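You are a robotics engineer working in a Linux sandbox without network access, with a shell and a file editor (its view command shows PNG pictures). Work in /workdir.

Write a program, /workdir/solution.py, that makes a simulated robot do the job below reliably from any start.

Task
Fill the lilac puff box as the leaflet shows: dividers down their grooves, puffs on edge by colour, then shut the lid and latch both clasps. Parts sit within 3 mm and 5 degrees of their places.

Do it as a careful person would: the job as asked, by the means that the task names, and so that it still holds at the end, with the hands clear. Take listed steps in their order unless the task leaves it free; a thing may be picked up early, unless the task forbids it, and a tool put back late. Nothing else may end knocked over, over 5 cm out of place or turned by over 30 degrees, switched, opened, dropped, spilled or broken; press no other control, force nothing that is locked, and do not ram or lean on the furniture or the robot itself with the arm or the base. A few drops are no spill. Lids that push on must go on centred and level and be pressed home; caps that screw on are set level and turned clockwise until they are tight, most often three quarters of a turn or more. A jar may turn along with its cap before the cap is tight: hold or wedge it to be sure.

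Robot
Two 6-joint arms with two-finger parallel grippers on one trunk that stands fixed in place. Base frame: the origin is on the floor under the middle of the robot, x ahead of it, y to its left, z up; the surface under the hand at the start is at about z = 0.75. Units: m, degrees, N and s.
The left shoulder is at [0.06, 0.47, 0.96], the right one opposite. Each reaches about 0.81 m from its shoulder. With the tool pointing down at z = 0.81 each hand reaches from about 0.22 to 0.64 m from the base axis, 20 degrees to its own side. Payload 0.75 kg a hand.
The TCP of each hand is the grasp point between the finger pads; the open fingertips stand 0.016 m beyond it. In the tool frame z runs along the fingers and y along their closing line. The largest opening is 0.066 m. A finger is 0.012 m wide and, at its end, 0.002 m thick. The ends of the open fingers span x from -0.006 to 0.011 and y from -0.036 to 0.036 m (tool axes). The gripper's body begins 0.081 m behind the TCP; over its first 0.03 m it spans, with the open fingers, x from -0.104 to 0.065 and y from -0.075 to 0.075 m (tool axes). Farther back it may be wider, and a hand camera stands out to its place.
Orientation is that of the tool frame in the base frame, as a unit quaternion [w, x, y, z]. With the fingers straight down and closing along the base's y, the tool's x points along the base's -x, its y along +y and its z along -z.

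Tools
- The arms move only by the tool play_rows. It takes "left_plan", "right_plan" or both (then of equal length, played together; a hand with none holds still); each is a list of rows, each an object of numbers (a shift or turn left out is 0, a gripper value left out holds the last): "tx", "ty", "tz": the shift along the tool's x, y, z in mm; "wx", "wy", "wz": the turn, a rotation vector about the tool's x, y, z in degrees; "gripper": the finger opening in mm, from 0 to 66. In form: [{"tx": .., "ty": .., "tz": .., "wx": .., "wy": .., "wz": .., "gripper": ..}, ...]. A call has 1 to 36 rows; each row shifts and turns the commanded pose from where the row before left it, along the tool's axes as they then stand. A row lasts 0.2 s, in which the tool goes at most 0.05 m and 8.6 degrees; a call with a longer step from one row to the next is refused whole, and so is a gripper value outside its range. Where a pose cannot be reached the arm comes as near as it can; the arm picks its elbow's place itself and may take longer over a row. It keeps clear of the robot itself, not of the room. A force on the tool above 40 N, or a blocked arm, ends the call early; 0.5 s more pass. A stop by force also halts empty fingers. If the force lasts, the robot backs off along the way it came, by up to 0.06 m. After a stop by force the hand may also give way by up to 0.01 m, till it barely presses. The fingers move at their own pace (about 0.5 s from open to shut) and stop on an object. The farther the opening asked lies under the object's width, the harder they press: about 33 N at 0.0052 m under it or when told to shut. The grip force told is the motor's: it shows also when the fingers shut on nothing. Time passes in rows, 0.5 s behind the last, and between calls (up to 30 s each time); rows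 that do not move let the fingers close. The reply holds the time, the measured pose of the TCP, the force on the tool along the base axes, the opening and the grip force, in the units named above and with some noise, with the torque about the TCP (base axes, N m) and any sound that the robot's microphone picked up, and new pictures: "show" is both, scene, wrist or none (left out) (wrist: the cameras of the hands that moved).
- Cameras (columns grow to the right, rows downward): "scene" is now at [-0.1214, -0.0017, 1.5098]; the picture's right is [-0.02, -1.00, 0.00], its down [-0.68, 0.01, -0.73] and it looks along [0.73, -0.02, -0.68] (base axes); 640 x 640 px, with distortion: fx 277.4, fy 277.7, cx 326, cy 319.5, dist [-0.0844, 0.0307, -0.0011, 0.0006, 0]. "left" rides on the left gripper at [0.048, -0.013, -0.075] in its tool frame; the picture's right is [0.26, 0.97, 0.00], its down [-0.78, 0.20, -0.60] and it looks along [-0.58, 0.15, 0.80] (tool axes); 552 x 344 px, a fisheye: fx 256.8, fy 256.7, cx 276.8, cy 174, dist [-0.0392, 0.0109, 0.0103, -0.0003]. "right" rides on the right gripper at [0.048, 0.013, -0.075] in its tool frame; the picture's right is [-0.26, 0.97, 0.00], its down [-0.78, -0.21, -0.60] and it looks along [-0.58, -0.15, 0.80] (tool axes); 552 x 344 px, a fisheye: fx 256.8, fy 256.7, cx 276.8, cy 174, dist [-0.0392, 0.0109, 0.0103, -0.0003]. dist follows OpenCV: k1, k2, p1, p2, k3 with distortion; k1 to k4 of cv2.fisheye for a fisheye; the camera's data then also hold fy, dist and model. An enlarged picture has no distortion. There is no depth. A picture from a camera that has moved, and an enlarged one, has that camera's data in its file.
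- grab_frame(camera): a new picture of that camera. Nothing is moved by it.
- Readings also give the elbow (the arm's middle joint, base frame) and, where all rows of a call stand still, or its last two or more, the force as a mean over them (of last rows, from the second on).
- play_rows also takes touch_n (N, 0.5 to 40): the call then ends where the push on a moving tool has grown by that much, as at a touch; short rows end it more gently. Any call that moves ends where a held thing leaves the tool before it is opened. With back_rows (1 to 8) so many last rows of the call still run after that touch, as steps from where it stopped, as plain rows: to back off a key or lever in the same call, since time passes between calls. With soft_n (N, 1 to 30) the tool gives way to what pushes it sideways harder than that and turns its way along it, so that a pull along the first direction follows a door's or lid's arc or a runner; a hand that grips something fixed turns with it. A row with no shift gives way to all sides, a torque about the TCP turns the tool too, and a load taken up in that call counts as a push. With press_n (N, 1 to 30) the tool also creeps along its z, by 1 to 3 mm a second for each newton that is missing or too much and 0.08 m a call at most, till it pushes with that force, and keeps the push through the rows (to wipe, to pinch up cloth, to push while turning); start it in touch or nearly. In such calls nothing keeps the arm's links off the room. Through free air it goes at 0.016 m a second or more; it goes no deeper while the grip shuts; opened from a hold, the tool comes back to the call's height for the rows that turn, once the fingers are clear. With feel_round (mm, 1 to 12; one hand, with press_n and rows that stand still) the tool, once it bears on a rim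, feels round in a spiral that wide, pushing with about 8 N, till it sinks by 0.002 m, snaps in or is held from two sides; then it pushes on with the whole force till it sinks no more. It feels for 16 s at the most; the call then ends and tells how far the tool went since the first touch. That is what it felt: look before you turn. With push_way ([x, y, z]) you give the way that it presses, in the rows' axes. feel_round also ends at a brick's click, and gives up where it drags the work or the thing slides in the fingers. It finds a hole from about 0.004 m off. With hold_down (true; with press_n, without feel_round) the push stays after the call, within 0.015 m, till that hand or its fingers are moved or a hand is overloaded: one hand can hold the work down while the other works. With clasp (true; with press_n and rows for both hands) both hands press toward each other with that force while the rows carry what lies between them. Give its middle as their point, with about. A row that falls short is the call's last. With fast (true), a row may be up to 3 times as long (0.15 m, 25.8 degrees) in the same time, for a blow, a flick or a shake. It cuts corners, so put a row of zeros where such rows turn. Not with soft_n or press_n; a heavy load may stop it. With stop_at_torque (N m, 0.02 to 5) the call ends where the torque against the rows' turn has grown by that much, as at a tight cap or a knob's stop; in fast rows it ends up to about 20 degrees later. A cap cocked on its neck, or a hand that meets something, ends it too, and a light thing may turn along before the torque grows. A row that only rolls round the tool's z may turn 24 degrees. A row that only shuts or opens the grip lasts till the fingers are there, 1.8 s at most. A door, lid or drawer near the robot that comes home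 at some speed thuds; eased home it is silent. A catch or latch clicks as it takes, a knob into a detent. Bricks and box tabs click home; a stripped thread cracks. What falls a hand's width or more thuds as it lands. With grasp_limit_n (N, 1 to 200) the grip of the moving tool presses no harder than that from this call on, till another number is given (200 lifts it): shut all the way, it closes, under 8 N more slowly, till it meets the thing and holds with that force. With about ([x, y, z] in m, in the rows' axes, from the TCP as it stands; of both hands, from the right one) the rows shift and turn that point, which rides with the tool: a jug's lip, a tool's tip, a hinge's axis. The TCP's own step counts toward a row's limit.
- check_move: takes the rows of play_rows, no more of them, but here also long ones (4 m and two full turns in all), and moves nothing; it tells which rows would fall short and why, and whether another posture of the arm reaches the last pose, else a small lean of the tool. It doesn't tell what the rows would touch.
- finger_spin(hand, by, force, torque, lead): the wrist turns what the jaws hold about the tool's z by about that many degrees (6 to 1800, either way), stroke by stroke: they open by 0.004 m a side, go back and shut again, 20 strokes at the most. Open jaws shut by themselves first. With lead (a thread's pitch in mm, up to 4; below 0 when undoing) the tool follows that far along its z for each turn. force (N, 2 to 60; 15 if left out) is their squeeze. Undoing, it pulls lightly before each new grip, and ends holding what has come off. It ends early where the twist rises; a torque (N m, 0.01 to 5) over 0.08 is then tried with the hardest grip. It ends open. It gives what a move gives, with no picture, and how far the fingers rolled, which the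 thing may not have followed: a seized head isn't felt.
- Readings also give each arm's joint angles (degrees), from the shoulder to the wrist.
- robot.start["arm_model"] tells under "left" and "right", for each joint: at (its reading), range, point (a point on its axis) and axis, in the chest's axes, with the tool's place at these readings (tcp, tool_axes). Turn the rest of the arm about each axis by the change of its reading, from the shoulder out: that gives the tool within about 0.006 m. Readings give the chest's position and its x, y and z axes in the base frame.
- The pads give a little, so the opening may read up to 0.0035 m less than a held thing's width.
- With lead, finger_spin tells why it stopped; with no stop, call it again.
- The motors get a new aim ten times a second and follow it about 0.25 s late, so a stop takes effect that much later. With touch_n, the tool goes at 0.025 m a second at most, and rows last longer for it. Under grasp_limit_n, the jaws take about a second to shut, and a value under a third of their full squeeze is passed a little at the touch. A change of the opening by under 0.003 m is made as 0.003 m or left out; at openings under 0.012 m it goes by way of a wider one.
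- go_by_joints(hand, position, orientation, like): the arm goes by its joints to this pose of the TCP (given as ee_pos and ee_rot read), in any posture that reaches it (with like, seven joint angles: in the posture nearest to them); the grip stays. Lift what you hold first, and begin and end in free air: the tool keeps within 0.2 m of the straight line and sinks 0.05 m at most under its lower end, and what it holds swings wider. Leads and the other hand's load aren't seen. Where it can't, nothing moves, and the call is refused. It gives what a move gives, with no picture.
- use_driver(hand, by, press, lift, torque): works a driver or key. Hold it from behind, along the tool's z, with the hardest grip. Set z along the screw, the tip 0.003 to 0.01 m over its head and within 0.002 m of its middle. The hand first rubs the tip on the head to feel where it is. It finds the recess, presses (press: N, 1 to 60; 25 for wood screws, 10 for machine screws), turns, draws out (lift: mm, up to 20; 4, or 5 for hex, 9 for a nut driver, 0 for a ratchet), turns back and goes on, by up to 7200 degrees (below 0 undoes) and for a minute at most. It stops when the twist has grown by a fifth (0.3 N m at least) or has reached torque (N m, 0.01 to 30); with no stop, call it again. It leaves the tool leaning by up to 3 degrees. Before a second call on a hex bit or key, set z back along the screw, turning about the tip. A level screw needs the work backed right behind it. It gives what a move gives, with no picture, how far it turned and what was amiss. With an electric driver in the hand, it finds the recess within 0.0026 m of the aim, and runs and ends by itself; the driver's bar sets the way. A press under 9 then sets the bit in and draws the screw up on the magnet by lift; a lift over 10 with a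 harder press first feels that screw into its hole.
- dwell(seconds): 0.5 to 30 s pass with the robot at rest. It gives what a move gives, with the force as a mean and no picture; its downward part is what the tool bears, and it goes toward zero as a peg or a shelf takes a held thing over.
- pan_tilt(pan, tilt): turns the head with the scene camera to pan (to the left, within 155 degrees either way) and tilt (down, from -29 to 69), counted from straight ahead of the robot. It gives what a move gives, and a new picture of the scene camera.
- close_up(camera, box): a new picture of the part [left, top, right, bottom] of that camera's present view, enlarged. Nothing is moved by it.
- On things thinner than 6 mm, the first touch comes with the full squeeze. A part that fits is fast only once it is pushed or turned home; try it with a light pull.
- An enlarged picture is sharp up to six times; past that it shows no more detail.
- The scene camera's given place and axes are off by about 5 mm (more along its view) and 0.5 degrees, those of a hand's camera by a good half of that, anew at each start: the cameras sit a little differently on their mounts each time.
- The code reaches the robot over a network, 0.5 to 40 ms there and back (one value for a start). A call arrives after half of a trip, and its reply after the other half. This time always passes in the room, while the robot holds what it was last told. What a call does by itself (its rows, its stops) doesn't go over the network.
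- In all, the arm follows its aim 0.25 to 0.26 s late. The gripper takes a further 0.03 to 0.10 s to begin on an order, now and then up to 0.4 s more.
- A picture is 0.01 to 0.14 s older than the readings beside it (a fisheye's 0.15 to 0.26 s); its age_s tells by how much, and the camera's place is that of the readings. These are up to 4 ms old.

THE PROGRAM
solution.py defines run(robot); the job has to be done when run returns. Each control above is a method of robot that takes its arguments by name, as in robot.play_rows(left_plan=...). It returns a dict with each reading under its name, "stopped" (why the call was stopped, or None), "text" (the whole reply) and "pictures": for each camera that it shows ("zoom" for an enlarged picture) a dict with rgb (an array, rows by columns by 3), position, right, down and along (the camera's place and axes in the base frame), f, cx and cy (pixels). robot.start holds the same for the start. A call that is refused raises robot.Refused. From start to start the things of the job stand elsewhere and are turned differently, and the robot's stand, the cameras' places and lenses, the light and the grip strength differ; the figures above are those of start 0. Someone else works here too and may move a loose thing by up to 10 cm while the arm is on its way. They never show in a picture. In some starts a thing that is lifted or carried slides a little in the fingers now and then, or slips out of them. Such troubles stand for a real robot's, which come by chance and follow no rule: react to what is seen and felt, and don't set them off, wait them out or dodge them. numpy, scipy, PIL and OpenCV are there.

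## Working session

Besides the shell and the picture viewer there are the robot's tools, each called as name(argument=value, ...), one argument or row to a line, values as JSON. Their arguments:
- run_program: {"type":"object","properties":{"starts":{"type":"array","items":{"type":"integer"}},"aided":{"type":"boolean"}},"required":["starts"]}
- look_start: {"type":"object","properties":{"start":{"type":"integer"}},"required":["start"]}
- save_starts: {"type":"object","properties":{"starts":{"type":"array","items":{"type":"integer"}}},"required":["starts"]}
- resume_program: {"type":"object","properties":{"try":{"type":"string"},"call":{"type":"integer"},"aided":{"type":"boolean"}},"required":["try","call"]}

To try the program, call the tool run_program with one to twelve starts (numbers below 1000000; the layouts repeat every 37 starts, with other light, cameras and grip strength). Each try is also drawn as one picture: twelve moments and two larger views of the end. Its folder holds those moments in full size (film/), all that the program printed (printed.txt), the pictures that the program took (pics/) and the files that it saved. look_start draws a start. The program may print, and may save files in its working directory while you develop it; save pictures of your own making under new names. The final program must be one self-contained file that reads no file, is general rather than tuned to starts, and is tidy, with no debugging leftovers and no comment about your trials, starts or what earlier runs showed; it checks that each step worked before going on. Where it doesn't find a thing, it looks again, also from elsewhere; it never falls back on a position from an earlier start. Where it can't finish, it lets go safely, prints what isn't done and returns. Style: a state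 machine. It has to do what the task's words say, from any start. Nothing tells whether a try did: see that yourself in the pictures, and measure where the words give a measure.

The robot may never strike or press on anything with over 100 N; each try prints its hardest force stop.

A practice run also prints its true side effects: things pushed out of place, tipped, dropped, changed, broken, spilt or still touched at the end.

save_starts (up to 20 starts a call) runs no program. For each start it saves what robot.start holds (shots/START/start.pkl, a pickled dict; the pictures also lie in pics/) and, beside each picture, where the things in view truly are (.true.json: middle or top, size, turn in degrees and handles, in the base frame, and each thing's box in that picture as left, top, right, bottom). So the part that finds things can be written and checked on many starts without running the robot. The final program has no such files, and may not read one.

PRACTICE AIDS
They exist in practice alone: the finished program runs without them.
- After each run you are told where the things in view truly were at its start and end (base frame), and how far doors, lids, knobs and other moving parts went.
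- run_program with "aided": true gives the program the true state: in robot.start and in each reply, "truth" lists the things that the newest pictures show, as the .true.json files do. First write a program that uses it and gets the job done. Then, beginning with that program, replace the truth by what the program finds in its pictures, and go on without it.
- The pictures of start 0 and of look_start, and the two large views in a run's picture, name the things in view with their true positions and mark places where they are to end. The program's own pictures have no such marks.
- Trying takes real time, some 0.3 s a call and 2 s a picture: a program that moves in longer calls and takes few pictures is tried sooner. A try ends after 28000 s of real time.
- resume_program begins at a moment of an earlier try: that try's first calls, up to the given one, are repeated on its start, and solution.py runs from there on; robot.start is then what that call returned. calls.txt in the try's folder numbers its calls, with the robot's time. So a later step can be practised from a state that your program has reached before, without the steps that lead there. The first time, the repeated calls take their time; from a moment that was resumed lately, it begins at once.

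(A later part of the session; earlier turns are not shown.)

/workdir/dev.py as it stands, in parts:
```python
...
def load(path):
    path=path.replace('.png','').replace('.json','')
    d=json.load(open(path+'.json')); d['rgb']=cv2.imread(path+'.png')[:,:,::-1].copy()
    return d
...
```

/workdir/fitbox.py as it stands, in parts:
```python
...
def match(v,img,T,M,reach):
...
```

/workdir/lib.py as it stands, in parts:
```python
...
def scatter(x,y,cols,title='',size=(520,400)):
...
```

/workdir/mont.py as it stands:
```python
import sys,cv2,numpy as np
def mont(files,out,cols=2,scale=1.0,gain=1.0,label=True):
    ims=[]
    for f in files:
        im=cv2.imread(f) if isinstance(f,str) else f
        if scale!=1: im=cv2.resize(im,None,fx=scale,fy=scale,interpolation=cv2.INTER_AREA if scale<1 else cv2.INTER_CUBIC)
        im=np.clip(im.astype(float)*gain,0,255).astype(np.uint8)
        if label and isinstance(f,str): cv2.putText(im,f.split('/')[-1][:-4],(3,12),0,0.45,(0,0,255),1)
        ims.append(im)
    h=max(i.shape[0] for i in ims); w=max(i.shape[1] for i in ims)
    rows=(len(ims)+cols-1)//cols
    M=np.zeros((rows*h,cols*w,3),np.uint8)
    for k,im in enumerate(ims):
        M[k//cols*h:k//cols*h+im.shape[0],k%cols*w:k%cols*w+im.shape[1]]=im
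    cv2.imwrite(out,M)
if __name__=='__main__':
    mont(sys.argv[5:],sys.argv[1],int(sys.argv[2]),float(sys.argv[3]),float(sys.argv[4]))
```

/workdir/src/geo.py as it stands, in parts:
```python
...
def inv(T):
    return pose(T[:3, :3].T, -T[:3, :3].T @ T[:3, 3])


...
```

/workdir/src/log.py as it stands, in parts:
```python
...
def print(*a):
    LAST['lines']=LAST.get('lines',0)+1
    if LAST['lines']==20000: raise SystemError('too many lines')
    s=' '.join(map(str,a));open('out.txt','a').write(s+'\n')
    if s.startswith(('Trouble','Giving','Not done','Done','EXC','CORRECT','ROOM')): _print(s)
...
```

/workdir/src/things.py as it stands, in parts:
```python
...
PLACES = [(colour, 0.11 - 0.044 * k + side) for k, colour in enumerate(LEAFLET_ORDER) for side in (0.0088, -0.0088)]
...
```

View /workdir/v/m.png

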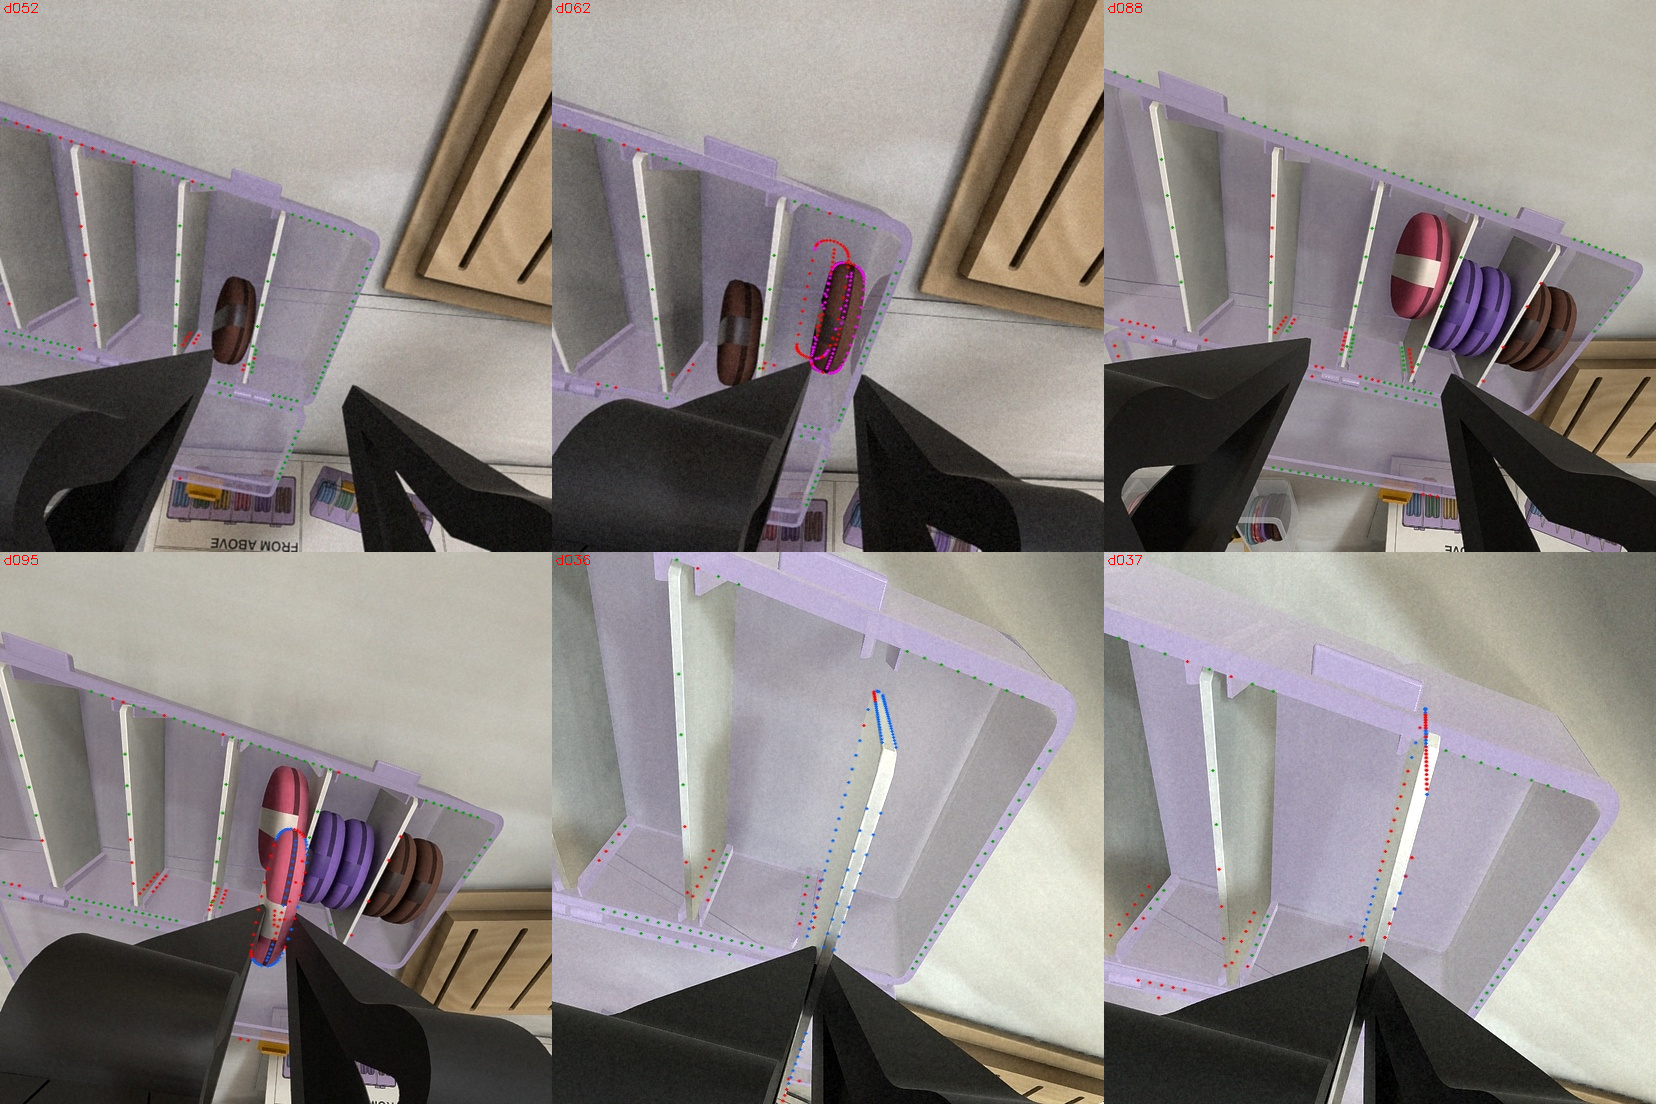

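```bash
cd /workdir && cat > t39.py <<'EOF'
from lib import *
import re,sys
num=lambda s:np.array([float(x) for x in re.findall(r'-?\d+\.?\d*',s)])
def table(runs):
  R=[]
  for f in sorted(sum([glob.glob(f'runs/{a}/out.txt') for a in runs],[])):
    M={};T={};n=0;last=None
    for l in open(f):
        m=re.match(r'\s+(\d+)\s+spot',l)
        if m: last=int(m[1])
        if l.startswith('SEEN') and 'False' not in l: p=l.split(None,3);M[int(p[2])]=(p[1],num(p[3]),last)
        if l.startswith('TRUE P'): v=num(l);T[int(v[0])]=v[1:3]
        n+=l.startswith('LATCH')
    if n!=2 or len(T)<10 or max(np.hypot(*t) for t in T.values())>5: continue
    L=pickle.load(open(f[:-7]+'log.pkl','rb'))
    for k in T:
        if k not in M: continue
        e=L[M[k][2]];eye=inv(e['T'])[:3,3]*1000-[0,PLACES[k][1]*1000,31]
        R.append((f[5:-8],k,M[k][0][0],M[k][2],eye,T[k]-M[k][1][:2],M[k][1],T[k]))
  return R
if __name__=='__main__':
    R=table(['035*'])
    E=np.array([r[4] for r in R]);D=np.array([r[5] for r in R]);M=np.array([r[6] for r in R]);left=np.array([r[2]=='l' for r in R])
    c=[(0,0,255) if l else (255,0,0) for l in left];ks=np.array([r[1] for r in R])
    cv2.imwrite('v/m.png',np.vstack([np.hstack([scatter(E[:,0]/E[:,2],D[:,0],c,'dx vs eye x/z'),scatter(M[:,2],D[:,0],c,'dx vs meas z'),scatter(M[:,0],D[:,0],c,'dx vs meas x')]),np.hstack([scatter(E[:,1]/E[:,2],D[:,1],c,'dy vs eye y/z'),scatter(ks*1.,D[:,1],c,'dy vs k'),scatter(M[:,1],D[:,1],c,'dy vs meas y')])]))
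    print(D.mean(0),D.std(0),np.array([r[7] for r in R]).mean(0),np.array([r[7] for r in R]).std(0))
EOF
python t39.py
```

```text
[0.11 0.31] [0.65 0.59] [0.03 0.4 ] [1.14 0.79]
```

View /workdir/v/m.png

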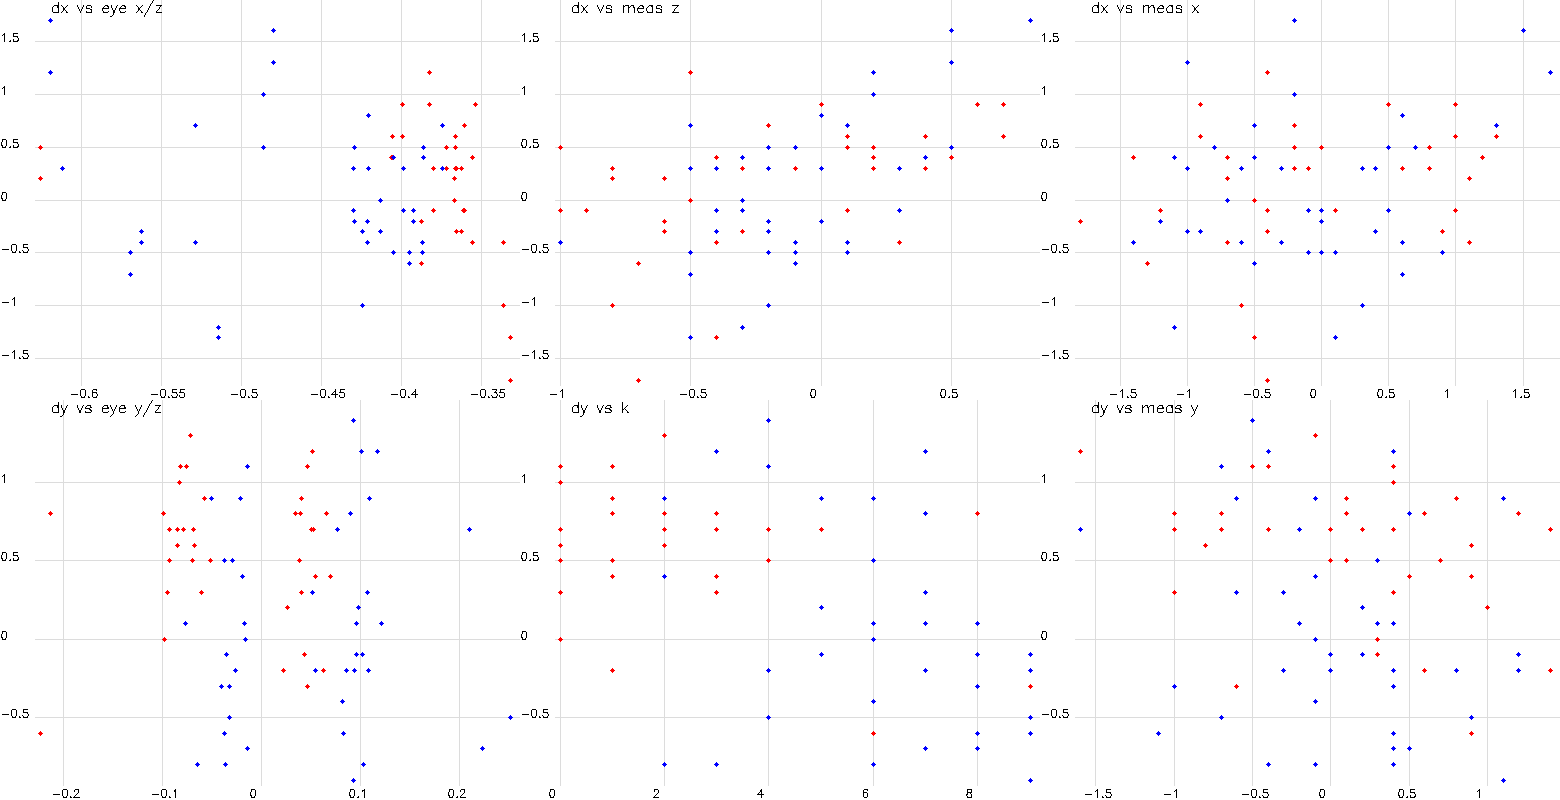

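```bash
cd /workdir && wc -l src/*.py && cat build.sh && cat src/geo.py
```

```text
   294 src/arm.py
    63 src/dbg.py
    49 src/dev_arm.py
   248 src/geo.py
   650 src/job.py
    15 src/kin_test.py
   145 src/log.py
    15 src/p1.py
    13 src/p2.py
    16 src/p3.py
    23 src/p4.py
    31 src/p5.py
    19 src/p6.py
     2 src/r1.py
     2 src/s15.py
     2 src/s18.py
   353 src/things.py
   176 src/track.py
    42 src/x1.py
    26 src/x2.py
    58 src/x3.py
    66 src/x4.py
    77 src/x5.py
    22 src/x6.py
    41 src/x7.py
    52 src/x8.py
    15 src/y0.py
  2515 total
#!/bin/bash
cd /workdir; cat src/geo.py src/track.py src/things.py src/arm.py $(for f in "$@"; do echo src/$f.py; done) > solution.py; python -m py_compile solution.py
from collections import Counter
from contextlib import suppress
from functools import cached_property
from itertools import product

import cv2
import numpy as np
from scipy.optimize import linear_sum_assignment
from scipy.spatial.transform import Rotation as Rot

# ---------------------------------------------------------------- rigid motions

def rot(axis, degrees):
    i, j = {'x': (1, 2), 'y': (2, 0), 'z': (0, 1)}[axis]
    R = np.eye(3)
    R[i, i] = R[j, j] = np.cos(np.radians(degrees))
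    R[j, i] = np.sin(np.radians(degrees))
    R[i, j] = -R[j, i]
    return R


def pose(R=np.eye(3), p=(0, 0, 0)):
    T = np.eye(4)
    T[:3, :3] = R
    T[:3, 3] = p
    return T


def shift(x=0.0, y=0.0, z=0.0):
    return pose(p=(x, y, z))


def turn(axis, degrees):
    return pose(rot(axis, degrees))


def inv(T):
    return pose(T[:3, :3].T, -T[:3, :3].T @ T[:3, 3])


def apply(T, points):
    return np.asarray(points, float) @ T[:3, :3].T + T[:3, 3]


def from_vec(v):
    """Pose from three shifts (m) and a rotation vector (rad)."""
    return pose(Rot.from_rotvec(v[3:6]).as_matrix(), v[:3])


def to_vec(T):
    return np.r_[T[:3, 3], Rot.from_matrix(T[:3, :3]).as_rotvec()]


def yaw_of(T):
    return float(np.degrees(np.arctan2(-T[0, 1], T[1, 1])))


def flat_pose(x, y, z, yaw):
    return pose(rot('z', yaw), (x, y, z))


def unit(v):
    v = np.asarray(v, float)
    return v / np.linalg.norm(v, axis=-1, keepdims=True)


DOWN = pose(np.diag([-1.0, 1.0, -1.0]))

# ---------------------------------------------------------------- arm kinematics

SIDE = {'left': 1.0, 'right': -1.0}
UPPER_ARM = (0.05955, 0.3)
FOREARM = 0.3
HAND = 0.1998
JOINT_LOW = np.radians([-175, -104, 2, -175, -105, -175])
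JOINT_HIGH = np.radians([175, 70, 178, 175, 126, 175])
EASY_LOW = np.radians([-171, -100, 6, -110, 18, -171])
EASY_HIGH = np.radians([171, 66, 174, 110, 122, 171])
TIP = shift(0.0038, 0, 0.0164)
HAND_OUTLINE = np.array([(x, s * y, z) for x, y in ((0.025, 0.06), (-0.03, 0.06), (0.07, 0.02), (-0.104, 0.02))
                         for s in (-1, 1) for z in (-0.081, -0.111)])


def shoulder(name):
    return np.array([0.06, 0.47 * SIDE[name], 0.96])


def forward(name, q):
    c, s = np.cos(q), np.sin(q)
    rz = lambda i: np.array([[c[i], -s[i], 0], [s[i], c[i], 0], [0, 0, 1]])
    ry = lambda i: np.array([[c[i], 0, s[i]], [0, 1, 0], [-s[i], 0, c[i]]])
    upper = rz(0) @ ry(1)
    fore = upper @ ry(2)
    tool = fore @ rz(3) @ ry(4) @ rz(5)
    p = shoulder(name) + upper @ [UPPER_ARM[0], 0, UPPER_ARM[1]] + FOREARM * fore[:, 2] + HAND * tool[:, 2]
    return pose(tool, p)


def wrist_reach(name, T):
    return float(np.linalg.norm(T[:3, 3] - HAND * T[:3, 2] - shoulder(name)))


def inverse(name, T):
    """Joint angles (elbow up, wrist bent down) for a tool pose, whatever their limits."""
    w = T[:3, 3] - HAND * T[:3, 2] - shoulder(name)
    upper, bend = np.hypot(*UPPER_ARM), np.arctan2(*UPPER_ARM)
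    c = np.clip((w @ w - upper ** 2 - FOREARM ** 2) / (2 * upper * FOREARM), -1, 1)
    elbow = np.arccos(c)
    q = np.zeros(6)
    q[0] = np.arctan2(w[1], w[0])
    q[1] = np.arctan2(np.hypot(w[0], w[1]), w[2]) - np.arctan2(FOREARM * np.sin(elbow), upper + FOREARM * c) - bend
    q[2] = elbow + bend
    M = (rot('z', np.degrees(q[0])) @ rot('y', np.degrees(q[1] + q[2]))).T @ T[:3, :3]
    q[3] = np.arctan2(M[1, 2], M[0, 2])
    q[4] = np.arccos(np.clip(M[2, 2], -1, 1))
    q[5] = np.arctan2(M[2, 1], -M[2, 0])
    return q


def strain_of(name, T):
    """How far a tool pose lies beyond an arm's easy reach, or too near the robot's own body."""
    q, hand = inverse(name, T), apply(T, HAND_OUTLINE)
    trunk = np.minimum(0.16 - hand[:, 0], 0.93 - hand[:, 2])
    turret = np.minimum(0.1 - np.linalg.norm(hand[:, :2] - shoulder(name)[:2], axis=1), 1.0 - hand[:, 2])
    joints = np.maximum(EASY_LOW - q, q - EASY_HIGH)
    return max(0.0, wrist_reach(name, T) - 0.588, trunk.max(), turret.max(), 0.1 * joints.max())


def hand_at(T, tilt=0.0):
    """The tool pose with the fingertips at a frame's origin, closing along its y, the wrist leaning toward its -x."""
    return T @ turn('y', -tilt) @ DOWN @ inv(TIP)

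# ---------------------------------------------------------------- pictures

class View:
    """A picture with its camera model; T is the camera's pose as the robot reads it."""

    def __init__(self, picture, cast=None):
        self.cast = cast
        self.rgb = picture['rgb']
        self.h, self.w = self.rgb.shape[:2]
        axes = np.column_stack([picture[k] for k in ('right', 'down', 'along')])
        u, _, vt = np.linalg.svd(axes)
        self.T = pose(u @ vt, picture['position'])
        self.f = np.array([picture['f'], picture.get('fy', picture['f'])], float)
        self.c = np.array([picture['cx'], picture['cy']], float)
        self.model = picture.get('model')
        self.dist = np.array(picture.get('dist', ()), float)

    def distort(self, xy):
        r2 = np.sum(xy * xy, -1, keepdims=True)
        k = self.dist
        if self.model == 'fisheye':
            r = np.sqrt(r2) + 1e-12
            t = np.arctan(r)
            return xy / r * t * (1 + t * t * (k[0] + t * t * (k[1] + t * t * (k[2] + t * t * k[3]))))
        if self.model and len(k):
            x, y = xy[..., :1], xy[..., 1:]
            skew = np.concatenate([2 * k[2] * x * y + k[3] * (r2 + 2 * x * x),
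                                   k[2] * (r2 + 2 * y * y) + 2 * k[3] * x * y], -1)
            return xy * (1 + r2 * (k[0] + r2 * (k[1] + r2 * k[4]))) + skew
        return xy

    def pixels(self, points):
        """Pixels of points that are given in the camera's own frame."""
        points = np.asarray(points, float)
        return self.distort(points[..., :2] / np.maximum(points[..., 2:], 1e-3)) * self.f + self.c

    def project(self, points):
        return self.pixels(apply(inv(self.T), points))

    def rays(self, uv):
        """Directions of pixels in the camera's own frame."""
        want = (np.asarray(uv, float) - self.c) / self.f
        xy = want.copy()
        if self.model:
            for _ in range(30):
                gain = 1 + np.sum(xy * xy, -1, keepdims=True) if self.model == 'fisheye' else 1
                xy = xy + (want - self.distort(xy)) * np.sqrt(gain)
        return np.concatenate([xy, np.ones_like(xy[..., :1])], -1)

    def on_plane(self, uv, z):
        d = self.rays(uv) @ self.T[:3, :3].T
        return self.T[:3, 3] + d * (z - self.T[2, 3]) / d[..., 2:]

    @cached_property
    def smooth(self):
        return cv2.GaussianBlur(self.rgb.astype(np.float32), (0, 0), 0.7)

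    @cached_property
    def white(self):
        """The colour of the pale table top."""
        rgb = self.smooth[::4, ::4].reshape(-1, 3) + 1
        top = rgb.max(1)
        pale = rgb[rgb.min(1) > 0.8 * top]
        pale = pale if len(pale) > 100 else rgb
        pale = pale[pale.max(1) >= np.percentile(pale.max(1), 60)]
        if self.cast is not None:
            return self.cast * np.median(pale[:, 1]) / self.cast[1]
        blue = pale[:, 2] / pale[:, 1]
        return np.median(pale[blue <= np.percentile(blue, 60)], 0)

    @cached_property
    def grey(self):
        """Brightness, with the table at 1."""
        return (self.smooth / self.white).max(2)

    @cached_property
    def hidden(self):
        """Where the black robot covers the picture."""
        rgb = self.smooth / self.white
        dark = (self.grey < 0.42) & (self.grey - rgb.min(2) < 0.2 * self.grey + 0.03)
        dark = cv2.morphologyEx(dark.astype(np.uint8), cv2.MORPH_OPEN, np.ones((5, 5), np.uint8))
        return cv2.dilate(dark, np.ones((5, 5), np.uint8)) > 0

    @cached_property
    def logs(self):
        return np.log(self.smooth / self.white + 0.025).astype(np.float32)

    @cached_property
    def hue(self):
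        """Logarithms of red and of blue over green, zero on the table."""
        return self.logs[..., [0, 2]] - self.logs[..., 1:2]

    @cached_property
    def tint(self):
        return np.where(self.hidden[..., None], np.float32('nan'), self.hue)

    @cached_property
    def shade(self):
        shade = np.log(self.grey + 0.025).astype(np.float32)
        shade[self.hidden] = np.nan
        return shade

    @cached_property
    def lilac(self):
        return np.ascontiguousarray(self.tint[..., 1])

    @cached_property
    def plastic(self):
        """The lilac tint, unknown on things of a strong colour."""
        strong = (np.linalg.norm(self.hue - np.float32([0.04, 0.1]), axis=2) > 0.27).astype(np.uint8)
        strong = cv2.dilate(cv2.morphologyEx(strong, cv2.MORPH_OPEN, np.ones((3, 3), np.uint8)), np.ones((5, 5), np.uint8))
        return np.where(strong > 0, np.float32('nan'), self.lilac)

    @cached_property
    def wood(self):
        return self.tint[..., 0] - self.tint[..., 1]
```

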